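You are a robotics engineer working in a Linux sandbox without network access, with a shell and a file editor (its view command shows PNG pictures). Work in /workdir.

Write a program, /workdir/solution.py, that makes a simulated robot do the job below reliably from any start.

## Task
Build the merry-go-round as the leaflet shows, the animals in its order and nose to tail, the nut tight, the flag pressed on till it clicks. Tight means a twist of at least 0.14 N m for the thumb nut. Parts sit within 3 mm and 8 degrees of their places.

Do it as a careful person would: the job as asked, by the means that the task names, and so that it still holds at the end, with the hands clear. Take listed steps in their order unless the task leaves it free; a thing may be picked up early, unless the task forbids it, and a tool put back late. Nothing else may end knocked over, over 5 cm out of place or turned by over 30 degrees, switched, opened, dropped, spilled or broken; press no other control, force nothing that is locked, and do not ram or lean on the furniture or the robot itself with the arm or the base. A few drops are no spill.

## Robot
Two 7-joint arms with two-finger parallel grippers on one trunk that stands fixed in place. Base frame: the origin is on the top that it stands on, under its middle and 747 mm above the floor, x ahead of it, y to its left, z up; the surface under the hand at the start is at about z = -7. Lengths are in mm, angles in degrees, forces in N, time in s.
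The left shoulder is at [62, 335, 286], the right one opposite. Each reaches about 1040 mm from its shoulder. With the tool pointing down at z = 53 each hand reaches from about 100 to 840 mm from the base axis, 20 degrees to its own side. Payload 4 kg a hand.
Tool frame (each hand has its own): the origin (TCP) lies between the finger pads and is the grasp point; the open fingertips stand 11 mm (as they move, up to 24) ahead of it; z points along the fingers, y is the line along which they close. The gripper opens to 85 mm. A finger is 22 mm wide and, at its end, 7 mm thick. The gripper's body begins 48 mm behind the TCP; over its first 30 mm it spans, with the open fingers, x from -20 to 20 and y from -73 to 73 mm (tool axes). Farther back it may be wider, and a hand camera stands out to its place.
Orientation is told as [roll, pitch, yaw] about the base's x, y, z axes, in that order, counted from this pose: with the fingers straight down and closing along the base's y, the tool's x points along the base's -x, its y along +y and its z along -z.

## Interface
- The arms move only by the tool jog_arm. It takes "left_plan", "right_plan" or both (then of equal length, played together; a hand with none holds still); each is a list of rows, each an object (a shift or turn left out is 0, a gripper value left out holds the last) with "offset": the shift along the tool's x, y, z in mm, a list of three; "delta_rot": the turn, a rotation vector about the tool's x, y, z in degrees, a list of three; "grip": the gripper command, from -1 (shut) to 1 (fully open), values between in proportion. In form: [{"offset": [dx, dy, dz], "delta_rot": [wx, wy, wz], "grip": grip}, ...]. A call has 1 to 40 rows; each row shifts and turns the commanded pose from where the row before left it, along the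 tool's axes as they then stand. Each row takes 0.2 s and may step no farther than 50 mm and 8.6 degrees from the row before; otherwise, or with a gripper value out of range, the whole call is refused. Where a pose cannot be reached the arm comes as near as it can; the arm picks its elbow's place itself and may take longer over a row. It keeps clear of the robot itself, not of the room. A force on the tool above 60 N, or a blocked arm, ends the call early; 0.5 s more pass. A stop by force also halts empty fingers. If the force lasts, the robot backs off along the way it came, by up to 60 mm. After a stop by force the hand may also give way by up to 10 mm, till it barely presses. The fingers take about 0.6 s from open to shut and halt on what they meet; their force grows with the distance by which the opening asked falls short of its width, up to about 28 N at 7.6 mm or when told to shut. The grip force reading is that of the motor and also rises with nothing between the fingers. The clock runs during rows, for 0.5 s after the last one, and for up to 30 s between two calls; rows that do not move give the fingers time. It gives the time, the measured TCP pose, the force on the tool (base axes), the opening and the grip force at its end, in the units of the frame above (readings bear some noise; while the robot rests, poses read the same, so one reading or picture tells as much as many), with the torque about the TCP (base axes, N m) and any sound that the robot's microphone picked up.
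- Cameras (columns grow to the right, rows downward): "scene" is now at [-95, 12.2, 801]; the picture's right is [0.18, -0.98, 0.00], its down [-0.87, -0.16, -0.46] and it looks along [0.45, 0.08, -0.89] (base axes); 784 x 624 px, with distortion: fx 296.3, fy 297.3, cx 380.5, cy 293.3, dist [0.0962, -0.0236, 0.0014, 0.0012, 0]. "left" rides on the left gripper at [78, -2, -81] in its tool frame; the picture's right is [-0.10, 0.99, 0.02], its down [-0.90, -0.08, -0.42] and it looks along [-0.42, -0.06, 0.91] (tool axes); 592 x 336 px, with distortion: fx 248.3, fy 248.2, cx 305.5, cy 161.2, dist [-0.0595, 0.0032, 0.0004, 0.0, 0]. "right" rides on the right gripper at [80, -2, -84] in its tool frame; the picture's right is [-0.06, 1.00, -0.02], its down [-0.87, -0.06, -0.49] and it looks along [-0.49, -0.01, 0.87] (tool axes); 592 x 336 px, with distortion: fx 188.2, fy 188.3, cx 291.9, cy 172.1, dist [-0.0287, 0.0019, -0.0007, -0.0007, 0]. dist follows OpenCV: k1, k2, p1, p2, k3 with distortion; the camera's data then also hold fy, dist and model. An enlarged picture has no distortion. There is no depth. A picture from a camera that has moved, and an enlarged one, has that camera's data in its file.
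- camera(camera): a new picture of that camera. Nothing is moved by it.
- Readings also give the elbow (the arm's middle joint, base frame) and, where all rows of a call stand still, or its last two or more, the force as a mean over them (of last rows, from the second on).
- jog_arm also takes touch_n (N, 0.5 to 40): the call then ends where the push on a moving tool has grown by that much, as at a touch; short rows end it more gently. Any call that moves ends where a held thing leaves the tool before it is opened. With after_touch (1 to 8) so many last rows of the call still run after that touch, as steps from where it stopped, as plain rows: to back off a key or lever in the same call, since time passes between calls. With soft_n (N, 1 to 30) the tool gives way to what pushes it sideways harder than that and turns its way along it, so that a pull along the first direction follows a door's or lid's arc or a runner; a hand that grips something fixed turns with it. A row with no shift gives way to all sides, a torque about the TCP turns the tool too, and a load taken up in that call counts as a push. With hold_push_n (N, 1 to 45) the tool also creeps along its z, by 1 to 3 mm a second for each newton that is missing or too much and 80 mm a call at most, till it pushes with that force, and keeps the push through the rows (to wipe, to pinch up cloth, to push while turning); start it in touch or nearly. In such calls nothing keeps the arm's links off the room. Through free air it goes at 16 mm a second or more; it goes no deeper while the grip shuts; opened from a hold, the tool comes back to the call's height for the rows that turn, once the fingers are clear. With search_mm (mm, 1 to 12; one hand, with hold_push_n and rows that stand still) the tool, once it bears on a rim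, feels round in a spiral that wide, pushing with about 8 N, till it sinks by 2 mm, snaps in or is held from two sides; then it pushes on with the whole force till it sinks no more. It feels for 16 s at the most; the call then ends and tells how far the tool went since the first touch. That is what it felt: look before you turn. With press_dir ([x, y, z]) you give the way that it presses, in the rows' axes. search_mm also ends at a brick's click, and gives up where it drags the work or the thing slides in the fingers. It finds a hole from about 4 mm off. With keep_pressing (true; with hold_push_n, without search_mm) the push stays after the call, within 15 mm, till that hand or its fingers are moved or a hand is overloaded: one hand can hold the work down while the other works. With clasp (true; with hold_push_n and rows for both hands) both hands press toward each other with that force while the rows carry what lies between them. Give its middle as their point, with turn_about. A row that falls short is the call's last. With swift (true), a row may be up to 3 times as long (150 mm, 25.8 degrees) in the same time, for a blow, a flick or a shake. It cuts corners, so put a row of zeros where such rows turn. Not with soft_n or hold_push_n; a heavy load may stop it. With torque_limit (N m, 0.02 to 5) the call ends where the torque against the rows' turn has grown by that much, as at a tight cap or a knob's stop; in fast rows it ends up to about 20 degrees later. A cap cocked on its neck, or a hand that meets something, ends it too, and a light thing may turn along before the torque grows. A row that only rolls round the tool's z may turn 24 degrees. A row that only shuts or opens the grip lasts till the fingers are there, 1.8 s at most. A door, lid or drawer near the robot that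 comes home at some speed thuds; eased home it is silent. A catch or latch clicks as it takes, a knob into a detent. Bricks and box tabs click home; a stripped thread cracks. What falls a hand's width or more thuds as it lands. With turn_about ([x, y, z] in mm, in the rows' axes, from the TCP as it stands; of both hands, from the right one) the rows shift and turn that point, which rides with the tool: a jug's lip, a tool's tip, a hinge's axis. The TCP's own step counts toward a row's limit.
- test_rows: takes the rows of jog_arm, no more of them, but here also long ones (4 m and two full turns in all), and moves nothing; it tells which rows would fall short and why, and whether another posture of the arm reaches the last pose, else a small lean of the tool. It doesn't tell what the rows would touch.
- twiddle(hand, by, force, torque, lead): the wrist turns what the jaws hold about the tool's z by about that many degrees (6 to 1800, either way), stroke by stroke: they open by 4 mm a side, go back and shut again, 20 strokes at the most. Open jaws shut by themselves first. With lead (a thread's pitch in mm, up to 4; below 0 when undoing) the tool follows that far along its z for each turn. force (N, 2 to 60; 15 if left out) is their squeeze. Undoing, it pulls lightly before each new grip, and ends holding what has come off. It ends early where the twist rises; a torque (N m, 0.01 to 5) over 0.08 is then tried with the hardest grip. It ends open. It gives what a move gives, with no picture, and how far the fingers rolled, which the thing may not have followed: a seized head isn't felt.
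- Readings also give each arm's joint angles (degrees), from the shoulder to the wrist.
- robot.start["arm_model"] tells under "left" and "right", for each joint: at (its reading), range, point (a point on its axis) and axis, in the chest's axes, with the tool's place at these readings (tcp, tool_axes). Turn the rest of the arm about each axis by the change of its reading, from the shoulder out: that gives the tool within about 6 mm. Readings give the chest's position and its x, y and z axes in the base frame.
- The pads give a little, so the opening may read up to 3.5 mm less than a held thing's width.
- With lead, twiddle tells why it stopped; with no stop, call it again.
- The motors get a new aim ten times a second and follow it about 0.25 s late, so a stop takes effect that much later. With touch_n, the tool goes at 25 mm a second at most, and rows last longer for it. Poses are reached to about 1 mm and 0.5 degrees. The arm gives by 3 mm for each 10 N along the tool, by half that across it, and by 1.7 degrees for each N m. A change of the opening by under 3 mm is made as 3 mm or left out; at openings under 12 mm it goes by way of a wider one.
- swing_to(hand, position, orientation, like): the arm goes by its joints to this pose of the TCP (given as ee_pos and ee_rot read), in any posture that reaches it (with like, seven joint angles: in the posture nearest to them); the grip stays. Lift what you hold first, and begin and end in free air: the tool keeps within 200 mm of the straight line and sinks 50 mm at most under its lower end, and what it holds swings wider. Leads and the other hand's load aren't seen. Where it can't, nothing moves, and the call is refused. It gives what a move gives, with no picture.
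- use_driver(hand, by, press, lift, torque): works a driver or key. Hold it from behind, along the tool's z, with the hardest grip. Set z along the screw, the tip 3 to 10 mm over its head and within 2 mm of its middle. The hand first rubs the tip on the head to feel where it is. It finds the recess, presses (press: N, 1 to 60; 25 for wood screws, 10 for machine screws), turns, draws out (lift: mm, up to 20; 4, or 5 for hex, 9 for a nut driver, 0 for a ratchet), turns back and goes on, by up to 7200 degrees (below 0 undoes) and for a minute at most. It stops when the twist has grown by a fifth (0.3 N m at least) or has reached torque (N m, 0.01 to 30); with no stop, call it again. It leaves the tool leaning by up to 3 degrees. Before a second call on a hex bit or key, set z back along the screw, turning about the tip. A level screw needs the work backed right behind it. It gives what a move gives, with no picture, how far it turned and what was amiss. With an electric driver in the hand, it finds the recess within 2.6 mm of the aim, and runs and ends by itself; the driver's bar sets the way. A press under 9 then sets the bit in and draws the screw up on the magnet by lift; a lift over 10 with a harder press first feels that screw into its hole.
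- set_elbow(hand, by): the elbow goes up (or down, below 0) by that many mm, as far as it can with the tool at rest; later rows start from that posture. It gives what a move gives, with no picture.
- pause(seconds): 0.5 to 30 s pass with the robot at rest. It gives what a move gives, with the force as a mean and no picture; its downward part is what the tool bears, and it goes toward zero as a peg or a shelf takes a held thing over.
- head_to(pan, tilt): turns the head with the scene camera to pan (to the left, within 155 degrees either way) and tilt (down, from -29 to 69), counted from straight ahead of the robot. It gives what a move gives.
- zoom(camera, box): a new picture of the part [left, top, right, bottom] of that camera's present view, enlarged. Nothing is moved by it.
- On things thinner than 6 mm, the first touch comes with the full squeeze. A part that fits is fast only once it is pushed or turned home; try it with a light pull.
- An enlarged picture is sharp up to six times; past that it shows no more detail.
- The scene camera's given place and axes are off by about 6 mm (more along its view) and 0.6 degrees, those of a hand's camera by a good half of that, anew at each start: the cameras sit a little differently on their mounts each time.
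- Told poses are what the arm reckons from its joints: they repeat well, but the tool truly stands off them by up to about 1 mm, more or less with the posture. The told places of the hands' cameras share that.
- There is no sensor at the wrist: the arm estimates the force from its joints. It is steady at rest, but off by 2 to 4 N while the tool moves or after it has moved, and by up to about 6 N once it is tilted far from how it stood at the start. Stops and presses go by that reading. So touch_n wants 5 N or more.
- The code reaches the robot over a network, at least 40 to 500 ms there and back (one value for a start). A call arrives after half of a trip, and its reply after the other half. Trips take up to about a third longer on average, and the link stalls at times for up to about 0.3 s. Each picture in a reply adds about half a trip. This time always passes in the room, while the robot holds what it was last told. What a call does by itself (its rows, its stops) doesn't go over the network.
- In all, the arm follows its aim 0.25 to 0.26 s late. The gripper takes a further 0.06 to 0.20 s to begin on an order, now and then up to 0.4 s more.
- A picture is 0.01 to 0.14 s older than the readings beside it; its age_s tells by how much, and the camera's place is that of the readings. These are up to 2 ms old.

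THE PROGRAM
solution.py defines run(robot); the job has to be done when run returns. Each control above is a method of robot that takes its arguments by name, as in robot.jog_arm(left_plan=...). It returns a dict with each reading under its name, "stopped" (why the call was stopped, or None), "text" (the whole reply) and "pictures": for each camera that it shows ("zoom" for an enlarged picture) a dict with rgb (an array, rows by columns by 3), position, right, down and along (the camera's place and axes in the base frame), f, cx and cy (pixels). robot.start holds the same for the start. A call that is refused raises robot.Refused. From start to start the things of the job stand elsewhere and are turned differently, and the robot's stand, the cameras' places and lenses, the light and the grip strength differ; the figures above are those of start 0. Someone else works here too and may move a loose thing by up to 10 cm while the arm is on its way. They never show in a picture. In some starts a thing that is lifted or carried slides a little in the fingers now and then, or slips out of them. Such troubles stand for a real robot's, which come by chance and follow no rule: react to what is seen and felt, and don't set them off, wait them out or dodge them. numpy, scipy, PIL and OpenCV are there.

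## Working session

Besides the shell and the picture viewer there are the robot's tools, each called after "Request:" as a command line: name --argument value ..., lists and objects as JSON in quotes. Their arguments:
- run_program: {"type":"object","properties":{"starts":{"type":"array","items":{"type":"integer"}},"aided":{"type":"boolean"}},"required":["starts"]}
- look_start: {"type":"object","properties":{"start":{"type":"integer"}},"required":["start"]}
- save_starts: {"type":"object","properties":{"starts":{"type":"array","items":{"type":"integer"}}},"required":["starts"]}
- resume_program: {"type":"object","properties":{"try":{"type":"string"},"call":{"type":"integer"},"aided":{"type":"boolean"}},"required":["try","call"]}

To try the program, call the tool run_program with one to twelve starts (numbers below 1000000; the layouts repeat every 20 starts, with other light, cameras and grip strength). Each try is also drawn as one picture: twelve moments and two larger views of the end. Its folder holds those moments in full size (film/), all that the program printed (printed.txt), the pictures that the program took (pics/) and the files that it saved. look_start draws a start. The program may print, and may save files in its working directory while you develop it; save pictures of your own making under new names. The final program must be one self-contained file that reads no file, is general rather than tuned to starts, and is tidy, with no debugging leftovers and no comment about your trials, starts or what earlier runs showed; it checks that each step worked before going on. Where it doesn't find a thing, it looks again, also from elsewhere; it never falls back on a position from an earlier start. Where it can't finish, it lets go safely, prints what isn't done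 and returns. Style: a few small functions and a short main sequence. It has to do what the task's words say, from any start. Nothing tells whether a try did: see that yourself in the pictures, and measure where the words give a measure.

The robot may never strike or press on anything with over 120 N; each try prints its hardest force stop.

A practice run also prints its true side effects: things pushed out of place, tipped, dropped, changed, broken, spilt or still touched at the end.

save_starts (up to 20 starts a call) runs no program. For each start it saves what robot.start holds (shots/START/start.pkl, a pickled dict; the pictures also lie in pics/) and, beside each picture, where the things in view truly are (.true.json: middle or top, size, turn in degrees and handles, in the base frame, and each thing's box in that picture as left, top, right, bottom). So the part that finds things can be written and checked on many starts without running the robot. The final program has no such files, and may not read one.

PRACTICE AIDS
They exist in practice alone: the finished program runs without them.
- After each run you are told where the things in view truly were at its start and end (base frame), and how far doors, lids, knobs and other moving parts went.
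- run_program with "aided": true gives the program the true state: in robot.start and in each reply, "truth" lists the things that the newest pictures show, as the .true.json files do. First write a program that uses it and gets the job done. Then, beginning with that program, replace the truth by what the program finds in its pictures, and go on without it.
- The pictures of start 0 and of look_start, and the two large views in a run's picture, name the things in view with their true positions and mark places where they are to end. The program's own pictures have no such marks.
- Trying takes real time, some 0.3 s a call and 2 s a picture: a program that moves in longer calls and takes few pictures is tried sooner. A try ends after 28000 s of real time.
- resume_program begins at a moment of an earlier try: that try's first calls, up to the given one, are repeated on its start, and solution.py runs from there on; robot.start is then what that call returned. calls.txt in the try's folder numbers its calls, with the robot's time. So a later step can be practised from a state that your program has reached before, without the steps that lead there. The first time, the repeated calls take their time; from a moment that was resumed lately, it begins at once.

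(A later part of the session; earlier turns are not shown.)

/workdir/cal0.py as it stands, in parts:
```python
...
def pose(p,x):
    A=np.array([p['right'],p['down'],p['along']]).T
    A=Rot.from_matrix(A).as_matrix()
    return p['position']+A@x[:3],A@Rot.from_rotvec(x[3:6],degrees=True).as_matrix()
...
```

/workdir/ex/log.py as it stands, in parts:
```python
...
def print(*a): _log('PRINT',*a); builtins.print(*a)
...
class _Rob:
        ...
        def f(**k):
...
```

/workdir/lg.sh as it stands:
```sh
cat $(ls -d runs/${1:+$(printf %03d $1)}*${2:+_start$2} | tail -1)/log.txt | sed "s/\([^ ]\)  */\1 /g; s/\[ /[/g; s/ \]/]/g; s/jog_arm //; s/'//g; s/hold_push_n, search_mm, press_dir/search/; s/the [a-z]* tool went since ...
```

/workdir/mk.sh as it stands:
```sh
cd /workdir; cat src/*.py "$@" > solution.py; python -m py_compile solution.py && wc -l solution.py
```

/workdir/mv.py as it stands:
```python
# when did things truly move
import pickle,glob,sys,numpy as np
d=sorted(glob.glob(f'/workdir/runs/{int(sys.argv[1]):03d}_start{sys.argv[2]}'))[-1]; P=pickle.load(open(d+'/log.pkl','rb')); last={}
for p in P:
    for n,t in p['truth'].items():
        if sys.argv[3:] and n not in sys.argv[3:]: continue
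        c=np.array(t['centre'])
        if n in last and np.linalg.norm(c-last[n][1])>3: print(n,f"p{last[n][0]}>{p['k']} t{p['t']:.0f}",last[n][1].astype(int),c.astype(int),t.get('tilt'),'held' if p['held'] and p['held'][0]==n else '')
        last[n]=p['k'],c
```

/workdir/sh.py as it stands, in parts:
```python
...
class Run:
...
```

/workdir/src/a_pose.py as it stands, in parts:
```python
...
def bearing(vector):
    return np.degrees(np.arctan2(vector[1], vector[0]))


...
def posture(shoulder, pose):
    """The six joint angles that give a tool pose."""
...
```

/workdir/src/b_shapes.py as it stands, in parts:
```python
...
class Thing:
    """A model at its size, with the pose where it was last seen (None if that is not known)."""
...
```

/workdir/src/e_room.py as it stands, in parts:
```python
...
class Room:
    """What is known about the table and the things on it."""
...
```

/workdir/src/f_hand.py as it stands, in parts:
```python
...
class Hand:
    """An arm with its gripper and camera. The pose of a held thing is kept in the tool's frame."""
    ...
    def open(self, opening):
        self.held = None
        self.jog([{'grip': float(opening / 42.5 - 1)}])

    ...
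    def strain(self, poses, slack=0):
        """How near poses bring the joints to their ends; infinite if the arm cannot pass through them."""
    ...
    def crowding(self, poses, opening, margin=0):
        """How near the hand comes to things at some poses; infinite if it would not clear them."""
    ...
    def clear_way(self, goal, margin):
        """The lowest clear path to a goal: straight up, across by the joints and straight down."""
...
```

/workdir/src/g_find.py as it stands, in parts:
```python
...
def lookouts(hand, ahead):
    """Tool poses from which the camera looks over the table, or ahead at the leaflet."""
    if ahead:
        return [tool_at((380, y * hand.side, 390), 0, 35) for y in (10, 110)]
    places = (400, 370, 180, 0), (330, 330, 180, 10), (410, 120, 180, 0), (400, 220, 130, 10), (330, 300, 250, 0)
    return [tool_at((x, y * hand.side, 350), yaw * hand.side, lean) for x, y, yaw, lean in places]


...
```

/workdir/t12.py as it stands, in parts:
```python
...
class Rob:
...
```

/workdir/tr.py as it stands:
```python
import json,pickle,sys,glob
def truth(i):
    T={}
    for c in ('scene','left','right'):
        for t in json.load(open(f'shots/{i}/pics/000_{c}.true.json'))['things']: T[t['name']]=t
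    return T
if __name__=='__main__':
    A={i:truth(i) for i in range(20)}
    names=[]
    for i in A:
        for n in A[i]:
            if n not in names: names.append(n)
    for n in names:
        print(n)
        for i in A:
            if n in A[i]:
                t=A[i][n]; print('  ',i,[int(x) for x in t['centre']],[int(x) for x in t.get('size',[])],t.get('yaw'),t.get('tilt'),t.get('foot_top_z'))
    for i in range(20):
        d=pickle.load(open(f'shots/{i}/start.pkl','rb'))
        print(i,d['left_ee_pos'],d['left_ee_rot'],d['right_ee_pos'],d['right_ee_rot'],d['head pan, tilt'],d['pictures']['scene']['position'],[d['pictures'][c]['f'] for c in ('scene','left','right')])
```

```bash
cd /workdir; X=zzz bash lg.sh 27 3; cat runs/027_start3/calls.txt | cut -c1-250; echo; bash lg.sh 27 6 | grep -v "touch_n\|glance" | cut -c1-170 | head -90
```

```text
10 #5 swing_to [position, orientation, like] [399.9 370.2 349.9] F [0.3 -0.5 1] w 85.1 
19 #7 swing_to [position, orientation, like] [400.6 -370.3 350.2] F [1.3 0.8 -0.6] w 85.1 
19 travel TROUBLE the right hand has no clear way
19 PRINT Stopped: the right hand has no clear way.
19 END cpu 0 pics 2 calls 8
1 0.1 s camera
2 0.2 s camera
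3 1.0 s jog_arm
4 2.5 s jog_arm
5 10.1 s swing_to
6 10.2 s zoom
7 18.8 s swing_to
8 18.9 s zoom

99 calibrate right s=0.957 table -9.4 [194.7 123.4 67.6] y1 t0.0 err[-0.3 -0.6 -0.4] y-95 t0
99 note_tub [array([386., 986., 868., 1402]), [476.0, 548.0, 38.0], [297.0, 232.0, 95.0]]
104 read_leaflet [horse, elephant, parrot, fish]
182 calibrate left s=0.957 table -9.1 [194.9 123.3 67.9] y-1 t0.0 err[-0.1 -0.7 -0.1] y-95 t0
210 locate collar p55 0.94 [168.7 -299.3 -3.7] y7 t0.3 err[-0.3 -0.3 0.3] y-74 t0
210 is_seated collar False [-26.2 -422.6 -18.6 0.1 0.3 3.1]
222 pick collar (-177, 43) w24.0 [7.3 -0.6 22.6]
230 check_hold p58 0.89 0.88 d[-0.5 -0.9 -0.1 -0.5 0.1 0] [194.2 123 169.1] y-16 t0.3 err[0.2 -0 -0.9] y-97 t0
261 #119 [search] [204.8 120 65.9] F [-1 -1.9 0] w 24.0 went: [-0.6, -0.2, -80.4]
265 lower True (161, 44)
268 place base
273 locate collar p61 0.95 [193.3 123.4 14.3] y-16 t0.3 err[-0.7 -0.6 -0.7] y-94 t0
273 is_seated collar True [-1.4 -0.1 -0 0.2 0.2 -2.6]
289 locate deck p64 0.92 [195.3 480.3 12] y-5 t0.2 err[0.3 0.3 0] y85 t0
289 is_seated deck False [0.6 356.8 -20.5 0 -0.2 -4.9]
311 pick deck (138, 36) w28.5 [9.4 0.1 24.1]
321 check_hold p67 0.90 0.90 d[-0.1 0.3 -0.3 -0.1 0.3 0.3] [195.1 124.2 177.7] y0 t0.3 err[0.1 0.2 -0.3] y90 t0
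336 #155 [search] [200.8 120.8 148.7] F [-2.5 -0.4 3.9] w 28.5 went: [1.7, 0.5, -9.6] : SANK
347 #157 [search] [199.5 120 69.1] F [-0.3 1.1 1] w 28.5 went: [-1.3, -0.6, -79.9]
349 lower True (143, 36)
352 place base
365 locate deck p70 0.89 [194.2 123.4 32.9] y1 t0.2 err[0.2 -0.6 -0.1] y91 t0
365 is_seated deck True [0 0.2 0.1 -0 -0.2 0.5]
376 locate horse p73 0.86 [323.8 -145 25.8] y-177 t0.3 err[0.8 0 0.8] y-176 t0
376 is_seated horse False [-269.4 -79.6 -23.9 -0.2 -0.3 92.9]
417 #181 [hold_push_n, press_dir] [250.2 139.7 53.4] F [-0.9 -4.7 3.7] w 0.0 
419 stroke deck left (160, 22) (-140, 22) 6
442 pick horse (3, -29) w9.6 [8.1 0.1 27]
453 check_hold p78 0.82 0.82 d[-0.7 -0.4 -0.4 -0.1 0.6 0.4] [217.8 165.2 78.4] y151 t0.3 err[-0.2 0.2 -0.6] y151 t0
464 lower True (-29, -29)
467 place deck
480 locate horse p81 0.86 [217.7 164.4 50] y150 t0.2 err[0.7 -0.6 -0] y150 t0
480 is_seated horse True [-0.3 -0.2 1.4 -0 -0.1 -0.1]
494 locate elephant p84 0.87 [329.7 -211.7 22.7] y4 t0.2 err[-0.3 0.3 -0.3] y4 t0
494 is_seated elephant False [224 330 -23.5 0.2 -0.1 123.3]
540 #230 [hold_push_n, press_dir] [245 153.4 52.6] F [-2 -3.3 2.9] w 0.0 
541 stroke deck left (120, 22) (-135, 22) 9
567 pick elephant (3, -36) w9.6 [-0.5 0.3 25.9]
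579 check_hold p90 0.93 0.93 d[0.5 0.1 -0.9 -0.1 -0.3 -0] [183.5 77.4 75.5] y-17 t0.3 err[0.5 0.4 -0.5] y-17 t0
590 lower True (-16, -36)
593 place deck
605 locate elephant p93 0.77 [182.8 77.5 47.5] y-18 t1.3 err[-0.2 -0.5 0.5] y-17 t0
605 is_seated elephant True [0.5 -0.4 0.2 -1.1 -0.8 -0.3]
617 locate parrot p96 0.85 [314.1 -11.9 24.4] y3 t0.3 err[0.1 0.1 0.4] y3 t0
617 is_seated parrot False [-94.4 -107.3 -24.4 -0.1 0.3 -69.5]
667 #281 [hold_push_n, press_dir] [178.1 67.8 53.2] F [1.1 0.5 8] w 0.0 
668 stroke deck left (180, 22) (90, 22) 8
705 pick parrot (3, -29) w9.6 [9.2 -0.4 27.6]
712 check_hold p103 0.90 0.90 d[1.3 0.5 -0.3 -0.3 -2.5 -0.3] [181.9 78.9 77] y-16 t2.3 err[0.9 -0.1 0] y-16 t0
722 lower False (-15, -31)
730 check_hold p106 0.91 0.86 d[-2.7 0.1 -4.4 0.1 6.8 -0.1] [180 79 74.1] y-17 t6.9 err[1 0 -3.9] y-17 t2
742 lower True (-16, -24)
744 place deck
757 locate parrot p109 0.76 [179.7 78.5 49.3] y-18 t0.6 err[-0.3 -0.5 0.3] y-17 t0
757 is_seated parrot True [0.1 -0.2 0.4 -0.6 0.3 -0.5]
767 locate fish p112 0.83 [318.9 -78.5 24.2] y7 t0.4 err[-0.1 -0.5 0.2] y7 t0
767 is_seated fish False [-154.8 -132.4 -24.2 -0.4 -0.2 -65.3]
811 #347 [hold_push_n, press_dir] [192.1 65.3 53.2] F [1.3 1.9 4.3] w 0.0 
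812 stroke deck left (160, 22) (85, 22) 7
847 pick fish (6, -29) w9.6 [8.5 -0 27.4]
856 check_hold p120 0.87 0.76 d[3.4 0.2 -4.4 -0.2 -3.9 0.3] [194.1 76.8 72.9] y-2 t4.0 err[2.1 -0.2 -4.1] y-2 t0
866 lower True (-2, -33)
869 place deck
931 locate TROUBLE not found: fish
931 is_seated TROUBLE not found: fish
931 PRINT Trying again: not found: fish.
988 locate TROUBLE not found: fish
988 is_seated TROUBLE not found: fish
988 PRINT Trying again: not found: fish.
1047 locate TROUBLE not found: fish
1047 is_seated TROUBLE not found: fish
1047 PRINT Trying again: not found: fish.
1095 Traceback (most recent call last):
  File "solution.py", line 1369, in run
    try: _run(_Rob(robot))
         ~~~~^^^^^^^^^^^^^
  File "solution.py", line 1293, in run
    while steps and attempt(right, *steps[0]):
                    ~~~~~~~^^^^^^^^^^^^^^^^^^
  File "solution.py", line 1275, in attempt
    if step(nearer_hand(hand, name), name):
       ~~~~^^^^^^^^^^^^^^^^^^^^^^^^^^^^^^^
  File "solution.py", line 1233, in mount
    if is_seated(hand, name, SHORT_OF_SEAT.get(name, 0)):
       ~~~~~~~~~^^^^^^^^^^^^^^^^^^^^^^^^^^^^^^^^^^^^^^^^
  File "solution.py", line 1330, in g
    try: r=f(*a,**k)
           ~^^^^^^^^
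  File "solution.py", line 1188, in is_seated
    locate(hand, name)
```

```bash
cd /workdir && cat sh.py && python sh.py 3 27:6 103 106 120 121 122 123 && bash lg.sh 27 15 | grep -v "touch_n\|glance\|is_seated.*False\|place " | cut -c1-150 | sed -n '3,95p'
```

```text
from dev import *
class Run:
    def __init__(s,a,b):
        s.dir=sorted(glob.glob(f'/workdir/runs/{int(a):03d}_start{b}'))[-1]; s.P=pickle.load(open(s.dir+'/log.pkl','rb'))
        s.files=sorted(glob.glob(s.dir+'/pics/*zoom*.png'),key=lambda f:int(f.split('/')[-1].split('_')[0]))
    def get(s,k):
        d=s.P[k]; h=Hand.__new__(Hand); h.name,h.pose,h.mount,h.grey,h.opening=d['hand'],d['tool'],d['mount'],d['grey'],d['opening']
        h.held=d['held'] and Thing(*d['held']); room=h.room=Room(); room.table,room.known,room.built,room.growths=d['table'],set(d['known']),list(d['built']),(1,)
        for n,(sc,pose) in d['things'].items(): room[n].scale,room[n].pose=sc,pose
        p=Picture(h,dict(rgb=cv2.imread(s.files[k])[...,::-1],f=d['f'],cx=d['c'][0],cy=d['c'][1]),h.pose,h.blinds('check_hold' not in d['stack'])); p.d=d
        p.best=max(d['fits'],key=lambda f:f[0]+f[4],default=None); p.thing=p.best and Thing(*p.best[1:4]); return p
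if __name__=='__main__':
    ims=[]; cols=int(sys.argv[1])
    for a in sys.argv[2:]:
        if ':' in a: r=Run(*a.split(':')); continue
        p=r.get(int(a)); im=draw(p,*([p.thing] if p.best else []),others=p.hand.room.others(p.best[1]) if p.best else [])
        cv2.putText(im,f"{a} {p.d['stack'][-1]} {p.best[1]} {p.best[0]:.2f}" if p.best else a,(3,20),0,.7,(0,0,255),2); ims.append(im)
    mont(ims,'v/a.png',cols,min(592,1260//cols))
68 read_leaflet [horse, elephant, parrot, fish]
113 calibrate left s=0.967 table -5.4 [262.3 -51.6 72.4] y1 t0.0 err[-0.7 -0.6 -0.6] y-99 t0
134 locate collar p45 0.93 [224.7 -507.2 0.2] y-5 t0.3 err[-0.3 -0.2 0.2] y1 t0
149 pick collar (172, 36) w24.8 [6.9 -0.1 22.7]
156 check_hold p48 0.94 0.93 d[-1.1 0.1 -0.4 0.2 -0 -0] [261.1 -51.6 174.1] y-18 t0.2 err[-0.9 0.4 0.1] y-12 t0
174 lower True (159, 36)
181 locate collar p51 0.97 [261.8 -51.6 19.4] y-11 t0.3 err[-0.2 0.4 0.4] y-8 t0
181 is_seated collar True [0.1 -0.4 0.5 0.2 0.2 -1.4]
193 locate deck p54 0.89 [365.1 308.4 17.1] y28 t0.6 err[0.1 0.4 0.1] y-62 t0
217 pick deck (99, 36) w28.1 [8.6 0.6 23.6]
226 check_hold p57 0.88 0.88 d[0.8 1 -0.6 0.6 0.1 -0.6] [260.3 -50.5 182.5] y125 t0.5 err[-0.7 0.5 -0.5] y36 t0
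241 #133 [search] [268.1 -49.3 153.1] F [-0.4 -1.3 -0.9] w 28.1 went: [-2.0, -0.8, -9.6] : SANK
252 #135 [search] [269 -49.9 72.7] F [-0.2 -0.7 -3.3] w 28.1 went: [0.7, -0.6, -80.4]
254 lower True (-161, 35)
270 locate deck p60 0.88 [262.3 -51.7 37.3] y126 t0.4 err[0.3 0.3 -0.7] y36 t0
270 is_seated deck True [0.2 -0.3 0.2 0.1 -0.4 35.5]
281 locate horse p63 0.87 [353.3 -323.3 29.6] y-175 t0.4 err[0.3 0.7 -0.4] y-175 t0
328 #160 [hold_push_n, press_dir] [275.2 6.7 57.3] F [2.2 -1 6.1] w 0.0 
330 stroke deck left (-160, 22) (-115, 22) 5
353 pick horse (4, -22) w9.6 [10.4 -0.5 25.2]
368 check_hold p68 0.89 0.89 d[-0.2 -0.2 -0.2 0.3 0.3 -0.2] [215.1 -40.9 83] y-103 t0.3 err[0.1 0.1 0] y-103 t0
377 lower True (76, -23)
388 locate horse p71 0.83 [215.5 -41.9 55] y-103 t0.3 err[0.5 0.1 -0] y-103 t0
388 is_seated horse True [-0.7 0.8 1.5 0.2 0.2 -1.1]
399 locate elephant p74 0.87 [360.7 -390.5 27] y5 t0.1 err[-0.3 0.5 -0] y5 t0
428 pick elephant (-175, 22) w9.6 [-5.7 -0.3 26.2]
438 check_hold p77 0.89 0.81 d[-1.4 -0.1 0.3 0.1 7 -0.2] [255 -99.5 80.8] y-13 t7.1 err[-0 0.5 -0.2] y-13 t0
446 lower False (168, 15)
453 check_hold p80 0.87 0.87 d[0 0.1 0 -0.2 0.1 -0.7] [254.9 -97.5 81.2] y-12 t0.1 err[-0.1 0.5 0.2] y-11 t7
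462 lower False (169, 15)
469 check_hold p83 0.86 0.82 d[-1.5 0.1 -1.6 0.4 -0.4 -0.5] [255.3 -98.2 79.3] y-12 t0.7 err[-0.7 0.8 -1.7] y-11 t7
478 lower False (169, 15)
486 check_hold p86 0.85 0.85 d[0.9 -0 1 -0.1 0.3 -0.1] [253.5 -98.4 81] y-12 t0.7 err[-0.5 0.6 -1] y-10 t6
495 lower True (169, 15)
506 locate elephant p89 0.87 [255.3 -99 52.4] y-11 t0.2 err[0.3 0 0.4] y-11 t0
506 is_seated elephant True [0.2 -0.2 1.5 -0.2 -0 -0.2]
516 locate parrot p92 0.86 [340.7 -189.3 28.8] y5 t0.2 err[-0.3 -0.3 -0.2] y5 t0
563 #279 [hold_push_n, press_dir] [269 -110.1 57.4] F [-0.6 -1.1 6] w 0.0 
565 stroke deck left (40, -22) (-35, -22) 7
599 pick parrot (4, -22) w9.6 [9.9 0.3 25.4]
606 check_hold p99 0.94 0.94 d[-0.6 -0.3 -0 0.2 0.4 0.1] [266.1 -98.8 82.4] y7 t0.5 err[0.1 0.2 0.4] y7 t0
615 lower True (6, -21)
632 locate parrot p102 0.82 [268.4 -98.7 53.8] y6 t0.3 err[0.4 0.3 -0.2] y6 t0
632 is_seated parrot True [0.8 -0.6 1.6 -0.3 0.2 -1.8]
642 locate fish p105 0.89 [346.7 -256.3 28.4] y-175 t0.3 err[-0.3 -0.3 0.4] y-175 t0
669 pick fish (4, 0) w9.6 [-9.4 -0.3 18.1]
680 check_hold p108 0.85 0.78 d[-1.8 -0.3 -1.9 -0.2 -0.1 -0] [350 -324.7 55.5] y4 t0.3 err[-1 0.3 -1.5] y5 t0
689 lower True (-175, 0)
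700 locate fish p111 0.90 [353 -323.8 28.7] y5 t0.4 err[0 0.2 0.7] y5 t0
734 pick fish (4, -22) w9.6 [9 -0.9 26.3]
744 check_hold p114 0.87 0.84 d[-0 0.3 -0.8 -0.7 0.2 -0.2] [311.2 -44.9 80.6] y97 t1.1 err[0.2 0.1 -0.4] y97 t1
752 lower False (91, -22)
759 check_hold p117 0.90 0.88 d[-0.9 -0.7 -2.2 -1.1 1.5 0.2] [310.5 -49.2 79.8] y93 t1.8 err[0.5 -0.2 -2.2] y93 t1
768 lower False (92, -20)
776 check_hold p120 0.89 0.89 d[0.4 0.1 3.4 0.1 -1.7 0.2] [310.4 -44.6 85.4] y98 t1.6 err[0.4 0.4 0.4] y97 t2
784 lower False (96, -22)
793 check_hold p123 0.91 0.90 d[-0.2 -0.5 0.2 -0.4 0.1 -0.8] [310.5 -46.8 81.4] y96 t0.4 err[0.5 0.2 0.4] y97 t2
802 lower True (97, -22)
816 locate fish p126 0.91 [309.8 -46.7 53.7] y97 t0.1 err[-0.2 0.3 0.7] y96 t0
838 pick fish (96, -29) w9.6 [8.3 0.1 27.4]
846 check_hold p130 0.94 0.94 d[0 -0.2 -0.6 -0 -0.8 0.1] [310.2 -47.4 81.5] y96 t0.9 err[0.2 0.6 -0.5] y96 t0
854 lower False (101, -30)
862 check_hold p133 0.95 0.95 d[-0.1 -0 0.1 -0 0.1 0.1] [309.9 -47.1 81.8] y95 t0.1 err[-0.1 0.9 -0.2] y95 t1
871 lower True (94, -29)
884 locate fish p136 0.90 [310.2 -48.9 53.5] y95 t0.2 err[0.2 0.1 0.5] y94 t0
884 is_seated fish True [-0.9 -0.7 1.4 -0.2 -0.1 -0]
891 locate column p139 0.95 [275.8 -265.4 30] y7 t0.3 err[0.8 0.6 0] y-162 t0
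911 pick column (-35, -36) w20.8 [-10.7 0.3 28.4]
917 check_hold p142 0.93 0.93 d[-0.2 -0 -0.2 0.6 -0.2 -0] [262 -51 191.6] y-5 t0.9 err[0 -0 -0.4] y-173 t1
937 #485 [search] [267.1 -56.8 102.3] F [-1 0.2 -0.3] w 19.5 
938 lower True (-45, -36)
950 locate column p145 0.94 [261.7 -51.5 72.2] y-2 t0.1 err[-0.3 -0.5 0.2] y-158 t0
950 is_seated column True [-0.1 0.3 1.1 0.1 0 0.9]
957 locate horse p148 0.85 [258.4 -3.5 55.1] y-176 t0.1 err[0.4 0.5 0.1] y-176 t0
979 pick horse (4, -29) w9.6 [9 0.2 26.7]
989 check_hold p152 0.90 0.90 d[0.2 -0 0.2 -0.6 -0.4 -0.2] [257.6 -4 83.2] y-176 t0.8 err[-0.4 -0 0.2] y-176 t1
997 lower False (-1, -29)
1005 check_hold p155 0.88 0.88 d[-0.3 0.1 -0.3 0 0.6 -0] [257.6 -4.1 82.1] y-176 t0.6 err[-0.4 -0.1 0.1] y-175 t0
1014 lower False (-1, -30)
1022 check_hold p158 0.90 0.90 d[0.1 0 0.1 0.1 -0.2 0.1] [255.9 -4.4 82.3] y-174 t0.0 err[-0.1 -0.4 0.3] y-174 t0
1029 lower False (0, -29)
1037 check_hold p161 0.92 0.92 d[0.1 -0 0.1 -0.1 -0.2 -0.1] [258.4 -4.4 82.9] y-175 t0.2 err[0.4 -0.4 -0.1] y-175 t0
1045 lower False (0, -29)
1052 check_hold p164 0.92 0.92 d[0.1 0 0 0.1 -0.1 0.1] [262.5 -5 82.5] y179 t0.4 err[0.5 0 0.5] y179 t0
1061 lower False (-1, -29)
1068 check_hold p167 0.92 0.92 d[0 0 -0.1 0.1 -0 0] [256.2 -3.1 82] y-175 t0.2 err[0.2 -0.1 -0] y-174 t0
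1077 lower False (0, -29)
1084 check_hold p170 0.91 0.91 d[-0 0 -0.1 0.1 0 0.1] [249.8 -5.9 83.3] y-169 t0.1 err[-0.2 0.1 0.3] y-169 t0
1093 lower False (10, -29)
1100 check_hold p173 0.91 0.91 d[-0.3 0.1 0 0.1 0.5 -0.1] [260.4 -3.9 84.2] y-174 t0.4 err[0.4 0.1 0.2] y-174 t0
1108 lower False (0, -29)
1116 check_hold p176 0.91 0.91 d[0.1 0 -0.3 0 -0.3 0.1] [260.8 -5.2 82.7] y179 t0.2 err[-0.2 -0.2 0.7] y179 t0
1124 lower False (-4, -29)
```

View /workdir/v/a.png

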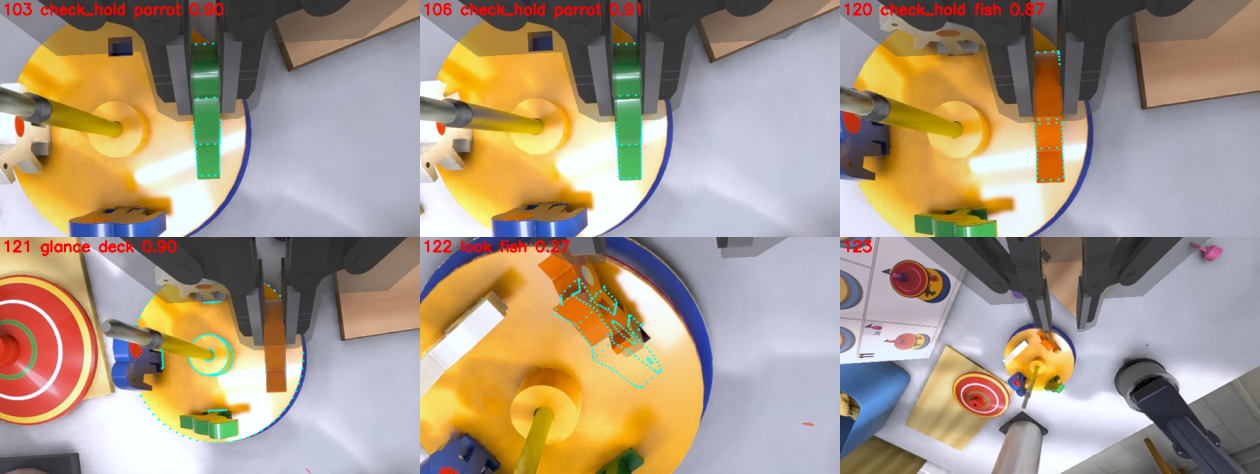

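```bash
cd /workdir && cat > t25.py <<'EOF'
# true peg offset against true slot at each hover of an animal
from sh import *
import re
for a in sys.argv[1:]:
  r=Run(*a.split(':')); lows=[(int(l.split()[0]),l.split()[2]) for l in open(r.dir+'/log.txt') if l.split()[1:2]==['lower']]
  for k,d in enumerate(r.P[:-2]):
    if 'glance' in d['stack'] and d['fits'] and d['fits'][0][1]=='deck' and 'deck' in d['truth'] and 'deck' in d['built']:
        T=d['truth']['deck']; f=max(d['fits'],key=lambda f:f[0]); t=Thing(*f[1:4])
        low=next((v for tt,v in lows if 0<tt-d['t']<14),'') if 'check_holder' not in d['stack'] and d['held'] else ''
        print(k,int(d['t']),d['stack'][-2][:10],d['held'] and d['held'][0][:4],f'{f[0]:.2f}',(t.middle-T['centre']).round(1),round((bearing(t.pose[:,0])-T['yaw']+45)%90-45,1),low)
EOF
python t25.py 27:15 | grep -v check_hold | head -50; bash lg.sh 27 15 | grep "is_seated\|PRINT" | sed -n '12,40p'
```

```text
64 317 reach None 0.87 [ 0.3  0.3 -0.7] -0.5 
69 367 place hors 0.88 [-0.1 -0.2 -1.5] -0.2 True
72 387 is_seated None 0.91 [-1.  -0.  -1.5] 0.0 
78 437 place elep 0.87 [-0.6  0.7 -1.2] -0.1 False
81 453 place elep 0.84 [-1.1  0.6 -1.2] 0.5 False
84 469 place elep 0.85 [-1.   0.9 -1.1] 0.4 False
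87 485 place elep 0.84 [ 0.4  0.4 -1.3] 0.4 True
90 506 is_seated None 0.88 [-0.9  0.1 -1.6] -0.1 
93 550 reach None 0.87 [-0.8 -0.2 -1.6] -0.1 
100 605 place parr 0.85 [-0.1  0.4 -1.6] 0.2 True
103 632 is_seated None 0.82 [-1.1  0.7 -1.9] -0.4 
115 743 place fish 0.85 [-0.4 -0.  -1.6] -6.6 False
118 759 place fish 0.79 [-0.2 -0.1 -1.3] -4.3 False
121 776 place fish 0.82 [ 0.2 -0.  -1.2] 0.3 False
124 792 place fish 0.85 [-0.4  0.2 -1.5] -0.1 True
127 815 is_seated None 0.79 [-1.2  0.6 -1.5] -3.6 
131 845 place fish 0.87 [ 0.2  0.1 -1.5] 5.0 False
134 861 place fish 0.83 [ 0.1  0.7 -1.4] -0.1 True
137 884 is_seated None 0.79 [-0.8  0.4 -1.6] 0.8 
143 917 place colu 0.90 [-0.2  0.2 -1.8] -4.9 
146 949 is_seated None 0.79 [-0.2  0.3 -1.6] -4.2 
149 957 is_seated None 0.84 [-0.2  1.  -1.5] -4.8 
153 989 place hors 0.72 [ 0.1 -0.1 -1.7] -5.5 False
156 1004 place hors 0.79 [ 0.1 -0.2 -1.7] -6.0 False
159 1021 place hors 0.77 [ 0.3 -0.2 -1.6] -5.5 False
162 1036 place hors 0.71 [ 0.1 -0.4 -1.6] -5.4 False
165 1052 place hors 0.72 [ 0.5 -0.2 -1.5] -6.9 False
168 1068 place hors 0.75 [-0.1 -0.  -1.8] -5.9 False
171 1084 place hors 0.78 [-0.1 -0.4 -1.8] 4.0 False
174 1100 place hors 0.70 [ 0.7 -0.6 -1.6] -5.6 False
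177 1115 place hors 0.70 [-0.1 -0.3 -1.7] -10.5 False
180 1131 place hors 0.71 [ 0.1 -0.2 -1.6] -0.1 True
183 1151 is_seated None 0.85 [ 0.1 -0.5 -1.3] 0.6 
186 1159 is_seated None 0.86 [ 0.5  0.7 -1.2] 4.3 
190 1191 place elep 0.71 [ 0.1  0.6 -1.8] -0.2 True
193 1221 is_seated None 0.80 [-0.6  1.4 -1.5] 0.1 
196 1230 is_seated None 0.81 [-0.1  0.5 -1.6] -0.5 
199 1237 is_seated None 0.84 [-0.6  1.2 -1.4] 3.2 
203 1264 place fish 0.70 [ 0.2  1.  -1.3] -0.1 True
206 1286 is_seated None 0.81 [-1.   0.4 -1.4] 0.0 
212 1325 place roof 0.00 [ 0.4  0.6 -1.5] 0.7 True
215 1353 is_seated None 0.00 [ 0.9 -0.2 -1.7] 0.7 
700 is_seated fish False [-283.2 -6.1 -23 -0.4 -0.2 -93]
816 is_seated fish False [3.1 -0.8 1.5 -0.1 -0.1 4.3]
884 is_seated fish True [-0.9 -0.7 1.4 -0.2 -0.1 -0]
891 is_seated column False [14.6 -213.8 -41.2 -0.2 -0.3 4.5]
950 is_seated column True [-0.1 0.3 1.1 0.1 0 0.9]
957 is_seated horse False [3.5 0.9 1.7 0.1 0.1 4.6]
1152 is_seated horse True [-0.9 -0.5 1.3 -0 -0 -0.7]
1160 is_seated elephant False [-3.5 0 0.7 -0 0.3 -4.5]
1221 is_seated elephant True [0.7 0.2 0.9 0.1 0 -1]
1230 is_seated parrot True [0.1 0.1 1.3 -0.2 0.1 -0.2]
1238 is_seated fish False [-3.4 0 1.4 0.1 -0.2 -2.8]
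1287 is_seated fish True [-0.5 -1 1.7 -0.1 -0.2 1.2]
1298 is_seated roof False [63.4 189 -89.7 -0.1 0.2 5.4]
1354 is_seated roof True [0.1 -0.2 0.8 0.4 -0 7.3]
1362 is_seated nut False [-10.9 -266.5 -115.1 0 0.1 -2.5]
1403 is_seated nut True [0.4 0.3 9.6 1.3 0.8 -1.3]
1648 is_seated nut True [0.2 0.4 1.1 -0 -0.1 -9.7]
1662 is_seated flag False [136.9 -300.1 -121.4 32.6 -89.4 0]
1788 is_seated flag True [0.3 -0.1 2.2 -0.1 0.3 6.2]
1812 is_seated flag True [-0.1 0.1 1.2 -0.2 0.2 7.1]
1830 is_seated horse True [2.2 0.2 1.8 -0.4 -0.1 2]
1880 is_seated TROUBLE not found: elephant
1880 PRINT Trying again: not found: elephant.
  File "solution.py", line 1188, in is_seated
```

```bash
cd /workdir && python sh.py 2 27:15 115 131 149 78
```

```text
(no output)
```

View /workdir/v/a.png

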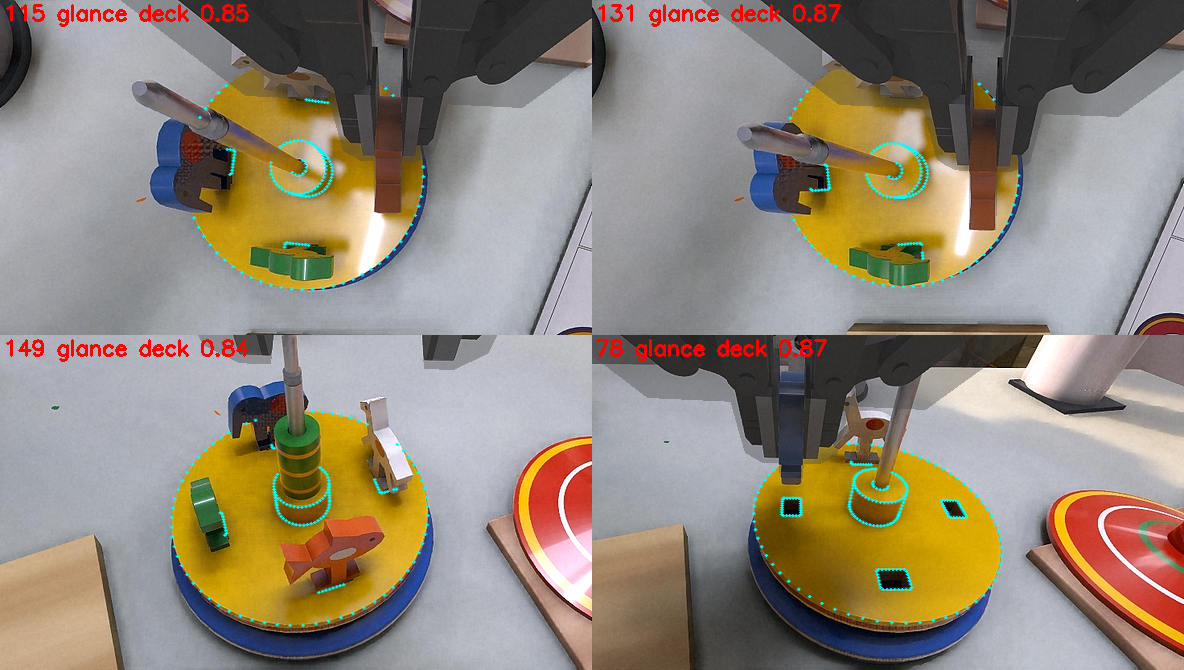

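```bash
cd /workdir && bash lg.sh 27 15 | awk '$1>1298 && $1<1835' | cut -c1-210; python mv.py 27 15 base rack | head -20
```

```text
1312 glance roof True p209 0.99 d[0.5 0.1 -0] y-5.6
1318 #727 [touch_n] [325.4 137.9 48.6] F [0.8 -0.6 -1.7] w 43.2 
1319 pick roof (5, -14) w28.1 [-7.1 0 30.5]
1322 glance deck True p210 0.73 d[1.4 0.2 -0.1] y94.7
1325 check_hold p211 0.93 0.93 d[0.1 0 0.1 0.1 -0.4 -0] [262.9 -50.7 185.6] y-10 t0.4 err[-0.1 0.3 -0.4] y136 t0
1325 glance deck False p212 0.00 d[0 0 0] y94.7
1336 #739 [touch_n] [262.5 -51.8 139.3] F [-0.8 0.8 -1.2] w 28.1 : TOUCH
1336 lower True (0, -14)
1339 place deck
1354 locate roof p214 0.93 [262.5 -51.7 108.8] y-8 t0.4 err[0.5 0.3 -0.2] y136 t0
1354 glance deck False p215 0.00 d[0 0 0] y94.7
1354 is_seated roof True [0.1 -0.2 0.8 0.4 -0 7.3]
1362 locate nut p217 0.95 [251.6 -318.1 15.4] y-5 t0.1 err[0.6 -0.1 0.4] y-76 t0
1362 is_seated nut False [-10.9 -266.5 -115.1 0 0.1 -2.5]
1373 glance nut True p218 0.95 d[-0.1 -0.2 -0] y-4.9
1378 #760 [touch_n] [255 -319.8 38.2] F [-1.4 0.1 -0.9] w 41.6 
1379 pick nut (-22, -29) w26.7 [-8.1 0.1 21.5]
1384 glance roof True p219 0.98 d[-0.1 -0.2 -0.1] y-7.8
1387 check_hold p220 0.92 0.91 d[0.1 -0.3 -1 -0.6 -0.2 0] [263.3 -52.5 174.4] y-2 t0.7 err[0.3 -0.5 -0.6] y-73 t0
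1387 glance roof True p221 0.96 d[-0.4 -0.5 -0.1] y-6.5
1394 #773 [touch_n] [264.7 -52.2 163.7] F [-0.1 -0.6 1.1] w 26.1 : TOUCH
1394 lower True (-18, -30)
1397 place roof
1403 locate nut p223 0.92 [262.4 -51.4 139.6] y-2 t1.5 err[0.4 -0.4 -0.4] y-62 t0
1403 glance roof True p224 0.96 d[-0.1 0.8 -0.4] y-6.1
1403 is_seated nut True [0.4 0.3 9.6 1.3 0.8 -1.3]
1408 glance nut True p225 0.95 d[-0.3 0.2 0] y-1.6
1413 #787 [touch_n] [261.7 -50.9 159.4] F [-1.5 0 -1.7] w 41.2 
1475 #788 twiddle [by, torque, lead] [261.5 -51.3 157.3] F [0.4 -1.3 -0.8] w 40.9 fingers rolled: 720.0 strokes: 6
1537 #789 twiddle [by, torque, lead] [262.8 -51 155.3] F [-0.4 -2.4 -1.6] w 40.9 fingers rolled: 720.0 strokes: 6
1598 #790 twiddle [by, torque, lead] [263.2 -50.8 154] F [0.8 -1.2 -2.3] w 40.3 fingers rolled: 720.0 strokes: 6
1641 #791 twiddle [by, torque, lead] [263 -51 153.4] F [-1 0.3 -2.5] w 39.3 fingers rolled: 405.0 strokes: 5 stopped: the twist at the wrist rose to the torque asked for
1648 locate nut p227 0.96 [262.1 -51.2 131.1] y-0 t0.1 err[0.1 -0.2 0.1] y-143 t0
1648 glance roof True p228 0.96 d[0.4 -0 -0.2] y-5.9
1648 is_seated nut True [0.2 0.4 1.1 -0 -0.1 -9.7]
1662 locate flag p230 0.87 [380.5 -364.6 14.6] y-69 t95.2 err[-0.5 0.4 -0.4] y-69 t96
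1662 is_seated flag False [136.9 -300.1 -121.4 32.6 -89.4 0]
1674 glance flag True p231 0.93 d[0.2 -0.1 -0] y-69.1
1679 #812 [touch_n] [393.2 -361.5 35.2] F [-0.2 -0.7 -1.4] w 31.4 
1680 pick flag (-158, -20) w17.2 [-18.8 5.8 14.6]
1687 glance roof True p232 0.88 d[-0.4 0.3 0.4] y-5.9
1687 check_hold p233 0.89 0.89 d[-0 0.1 0.3 0.5 -0.4 -0.3] [258 -54.8 193] y-141 t0.7 err[-0 1.2 1] y-139 t0
1687 glance roof True p234 0.87 d[0.2 0.1 0.2] y-5.9
1694 #823 [touch_n] [272.2 -67.7 153.9] F [-2 -1.3 0] w 17.2 : TOUCH
1711 #824 [search] [272.1 -69.4 153.3] F [1.3 -4.8 7] w 17.2 went: [-0.1, -1.9, -0.3]
1712 #825 [touch_n] [272.3 -69.2 153.5] F [0.1 -2.3 -0.1] w 17.2 : TOUCH
1728 #826 [search] [273.6 -70 153.6] F [-0.6 2.3 -1.2] w 17.2 went: [1.7, -0.6, -0.1] : SANK
1729 #827 [touch_n] [273.6 -70 153.3] F [-1.1 -0.8 -0.4] w 17.2 : TOUCH
1746 #828 [search] [275.6 -67 153.5] F [-8.5 -4.2 4.4] w 17.2 went: [1.9, 3.0, 0.4]
1748 #829 [touch_n] [275.3 -68.8 152.8] F [-1.6 -3.9 -1.9] w 17.2 : TOUCH
1748 lower False (124, 80)
1752 glance roof True p235 0.88 d[2.4 -3.4 -0.3] y-5.8
1753 check_hold p236 0.81 0.81 d[0.2 2 -0.5 6.2 -1.3 0.1] [260 -58.1 192.1] y-140 t6.0 err[-1 0.9 0.1] y-128 t6
1753 glance roof True p237 0.88 d[-0.1 0.2 0.1] y-5.8
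1759 #841 [touch_n] [274.1 -70.1 151.5] F [1.3 -0.2 -0.1] w 17.2 : TOUCH
1776 #842 [search] [274.1 -71.5 151.3] F [0.1 -0.8 4.8] w 17.2 went: [0.4, -1.5, -0.1]
1777 #843 [touch_n] [274.1 -71.5 151.4] F [-1.2 -0.7 -0.9] w 17.2 : TOUCH
1777 lower True (117, 83)
1780 place roof
1788 locate flag p239 0.84 [263.2 -60.6 163.6] y-129 t0.3 err[0.2 0.4 0.6] y-129 t0
1788 glance roof True p240 0.95 d[2.1 -1.6 -0.3] y-6.0
1788 is_seated flag True [0.3 -0.1 2.2 -0.1 0.3 6.2]
1794 glance flag True p241 0.86 d[-0.3 0.4 -0] y-129.5
1799 #858 [touch_n] [266 -55.5 213.9] F [-0.4 -0.6 0.1] w 0.0 
1802 #859 [touch_n] [266 -55 209.3] F [-0.6 -0.2 0.5] w 0.0 : TOUCH
1804 #860 [hold_push_n] [266.4 -54.7 208] F [-1.2 -0.7 11.3] w 0.0 heard: snap
1812 locate flag p243 0.83 [262.8 -60.4 162.5] y-129 t0.3 err[-0.2 0.6 0.5] y-129 t0
1812 glance roof True p244 0.96 d[0.1 -0.2 0.2] y-6.2
1812 is_seated flag True [-0.1 0.1 1.2 -0.2 0.2 7.1]
1830 locate horse p246 0.78 [258.5 -8.6 54.8] y-172 t0.4 err[-0.5 0.4 -0.2] y-172 t0
1830 glance roof True p247 0.97 d[-0.9 -0.6 -0.1] y-6.0
1830 is_seated horse True [2.2 0.2 1.8 -0.4 -0.1 2]
base p234>235 t1752 [262 -51  73] [265 -55  73] 0 
```

```bash
cd /workdir && cat > t26.py <<'EOF'
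from t12 import *
for i in range(20):
    s=Rob(i).start; T={k.split()[-1]:v for k,v in truth(i).items()}
    print(i,[(int(s['pictures'][c]['f']),s['pictures'][c]['rgb'].shape[:2]) for c in('left','right')],T['base']['centre'],T.get('leaflet',{}).get('centre'))
room=Room(); rob=Rob(3); L,R=Hand(rob,room,'left'),Hand(rob,room,'right'); L.partner,R.partner=R,L
R.pose=R.parking; R.joints=[0]*6+[posture(R.shoulder,R.pose)[5]*R.side]
g=lookouts(R,True)[0]; print(posture(R.shoulder,R.pose),posture(R.shoulder,g),R.strain([g]),[R.clear_way(g,m) is None for m in (10,6,.5)])
EOF
python t26.py
```

```text
0 [(248, (336, 592)), (188, (336, 592))] [280.0, 15.0, 70.0] [581.0, -15.0, 125.0]
1 [(193, (336, 592)), (226, (336, 592))] [249.0, 9.0, 72.0] [549.0, 18.0, 129.0]
2 [(186, (336, 592)), (256, (336, 592))] [263.0, -149.0, 74.0] [539.0, -147.0, 129.0]
3 [(289, (336, 592)), (217, (336, 592))] [239.0, 60.0, 66.0] [525.0, 41.0, 125.0]
4 [(181, (336, 592)), (189, (336, 592))] [284.0, 5.0, 85.0] [557.0, 23.0, 131.0]
5 [(264, (336, 592)), (215, (336, 592))] [285.0, 83.0, 73.0] [592.0, 61.0, 127.0]
6 [(201, (336, 592)), (202, (336, 592))] [195.0, 124.0, 68.0] [492.0, 124.0, 124.0]
7 [(229, (336, 592)), (193, (336, 592))] [270.0, -86.0, 75.0] [563.0, -80.0, 131.0]
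8 [(218, (336, 592)), (210, (336, 592))] [267.0, -17.0, 82.0] [546.0, 35.0, 131.0]
9 [(197, (336, 592)), (206, (336, 592))] [258.0, 95.0, 75.0] [539.0, 74.0, 125.0]
10 [(221, (336, 592)), (216, (336, 592))] [266.0, -11.0, 77.0] [554.0, -13.0, 129.0]
11 [(186, (336, 592)), (203, (336, 592))] [257.0, -89.0, 66.0] [565.0, -53.0, 123.0]
12 [(205, (336, 592)), (245, (336, 592))] [280.0, 71.0, 81.0] [574.0, 78.0, 127.0]
13 [(257, (336, 592)), (228, (336, 592))] [286.0, 43.0, 75.0] [569.0, 60.0, 133.0]
14 [(181, (336, 592)), (198, (336, 592))] [244.0, 65.0, 67.0] [506.0, 65.0, 123.0]
15 [(279, (336, 592)), (238, (336, 592))] [263.0, -51.0, 73.0] [552.0, -58.0, 128.0]
16 [(182, (336, 592)), (193, (336, 592))] [311.0, 65.0, 69.0] [565.0, 70.0, 123.0]
17 [(239, (336, 592)), (186, (336, 592))] [259.0, 101.0, 86.0] [552.0, 102.0, 132.0]
18 [(214, (336, 592)), (197, (336, 592))] [270.0, 47.0, 69.0] [572.0, 10.0, 124.0]
19 [(234, (336, 592)), (210, (336, 592))] [258.0, -72.0, 72.0] [536.0, -113.0, 129.0]
[-6.71  4.29 94.15 -0.   81.56 -6.71] [  66.      5.73   95.5   -34.65   67.15 -103.5 ] 0.46938091760559103 [False, False, False]
```

```bash
cd /workdir && cat > ex/dbg.py <<'EOF'

def run(robot):
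    room = Room()
    L, R = Hand(robot, room, 'left'), Hand(robot, room, 'right')
    L.partner, R.partner = R, L
    print(L.joints,R.joints,posture(R.shoulder,R.pose).round(1))
    g=lookouts(R,True)[0]
    print([R.clear_way(g,m) is None for m in (10,6,.5)], R.strain([R.pose,R.pose],5), R.crowding([R.pose],R.opening,10))
EOF
bash mk.sh ex/dbg.py
```

```text
1307 solution.py
```

Request:
resume_program --try "027_start3" --call 8 --aided true

```text
start 3: the program ran to its end; ended at 19 s after 2 calls; force stops 0; side effects: none; picture: runs/028_start3/film.png
truly, at the start (base frame, mm): merry-go-round base middle [239.0, 60.0, 66.0], turned -92.0 degrees; round deck middle [305.0, 442.0, 13.0], turned 15.0 degrees; cone roof middle [300.0, 289.0, 15.0], turned 61.0 degrees; wooden horse middle [322.0, -193.0, 25.0], turned 172.0 degrees; wooden elephant middle [329.0, -129.0, 22.0], turned 172.0 degrees; wooden parrot middle [314.0, -257.0, 24.0], turned 170.0 degrees; wooden fish middle [305.0, -321.0, 24.0], turned 172.0 degrees; brass collar middle [70.0, -138.0, -3.0], turned 116.0 degrees; wooden column middle [247.0, -197.0, 25.0], turned -86.0 degrees; thumb nut middle [370.0, -256.0, -2.0], turned -9.0 degrees; wooden flag middle [254.0, -373.0, -2.0], turned -26.0 degrees; printed napkin middle [519.0, -368.0, 25.0], its own corners [[557.0, -347.0, -1.0], [529.0, -442.0, 6.0], [442.0, -313.0, 36.0], [519.0, -283.0, -8.0]], 18% lying open; leaflet middle [525.0, 41.0, 125.0], turned -97.0 degrees; plywood rack middle [281.0, -220.0, -2.0], turned -98.0 degrees
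truly, at the end (base frame, mm): merry-go-round base middle [239.0, 60.0, 66.0], turned -92.0 degrees; round deck middle [305.0, 442.0, 13.0], turned 15.0 degrees; cone roof middle [300.0, 289.0, 15.0], turned 61.0 degrees; wooden horse middle [322.0, -193.0, 25.0], turned 172.0 degrees; wooden elephant middle [329.0, -129.0, 22.0], turned 172.0 degrees; wooden parrot middle [314.0, -257.0, 24.0], turned 170.0 degrees; wooden fish middle [305.0, -321.0, 24.0], turned 172.0 degrees; brass collar middle [70.0, -138.0, -3.0], turned 116.0 degrees; wooden column middle [247.0, -197.0, 25.0], turned -86.0 degrees; thumb nut middle [370.0, -256.0, -2.0], turned -9.0 degrees; wooden flag middle [254.0, -373.0, -2.0], turned -26.0 degrees; printed napkin middle [519.0, -368.0, 25.0], its own corners [[557.0, -347.0, -1.0], [529.0, -442.0, 6.0], [442.0, -313.0, 36.0], [519.0, -283.0, -8.0]], 18% lying open; plywood board middle [312.0, 374.0, -4.0], turned -80.0 degrees; yellow t-shirt middle [562.0, 439.0, 28.0], its own corners (two of the hem, then the upper outer ends) [[642.0, 438.0, -3.0], [569.0, 435.0, -3.0], [520.0, 541.0, -3.0], [612.0, 359.0, -3.0]], the middle of its top edge [480.0, 468.0, 1.0], 20% lying open; plastic tub middle [566.0, 448.0, 37.0], turned -94.0 degrees; plywood rack middle [281.0, -220.0, -2.0], turned -98.0 degrees
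[-2.4, 4.2, 5.0, 94.3, -0.4, 81.6, 7.5] [-5.1, 4.5, 2.2, 93.9, -0.3, 81.9, 7.1] [-6.9  4.5 93.9  0.2 81.8 -6.6]
[True, True, True] 0.12596602347598804 inf
```

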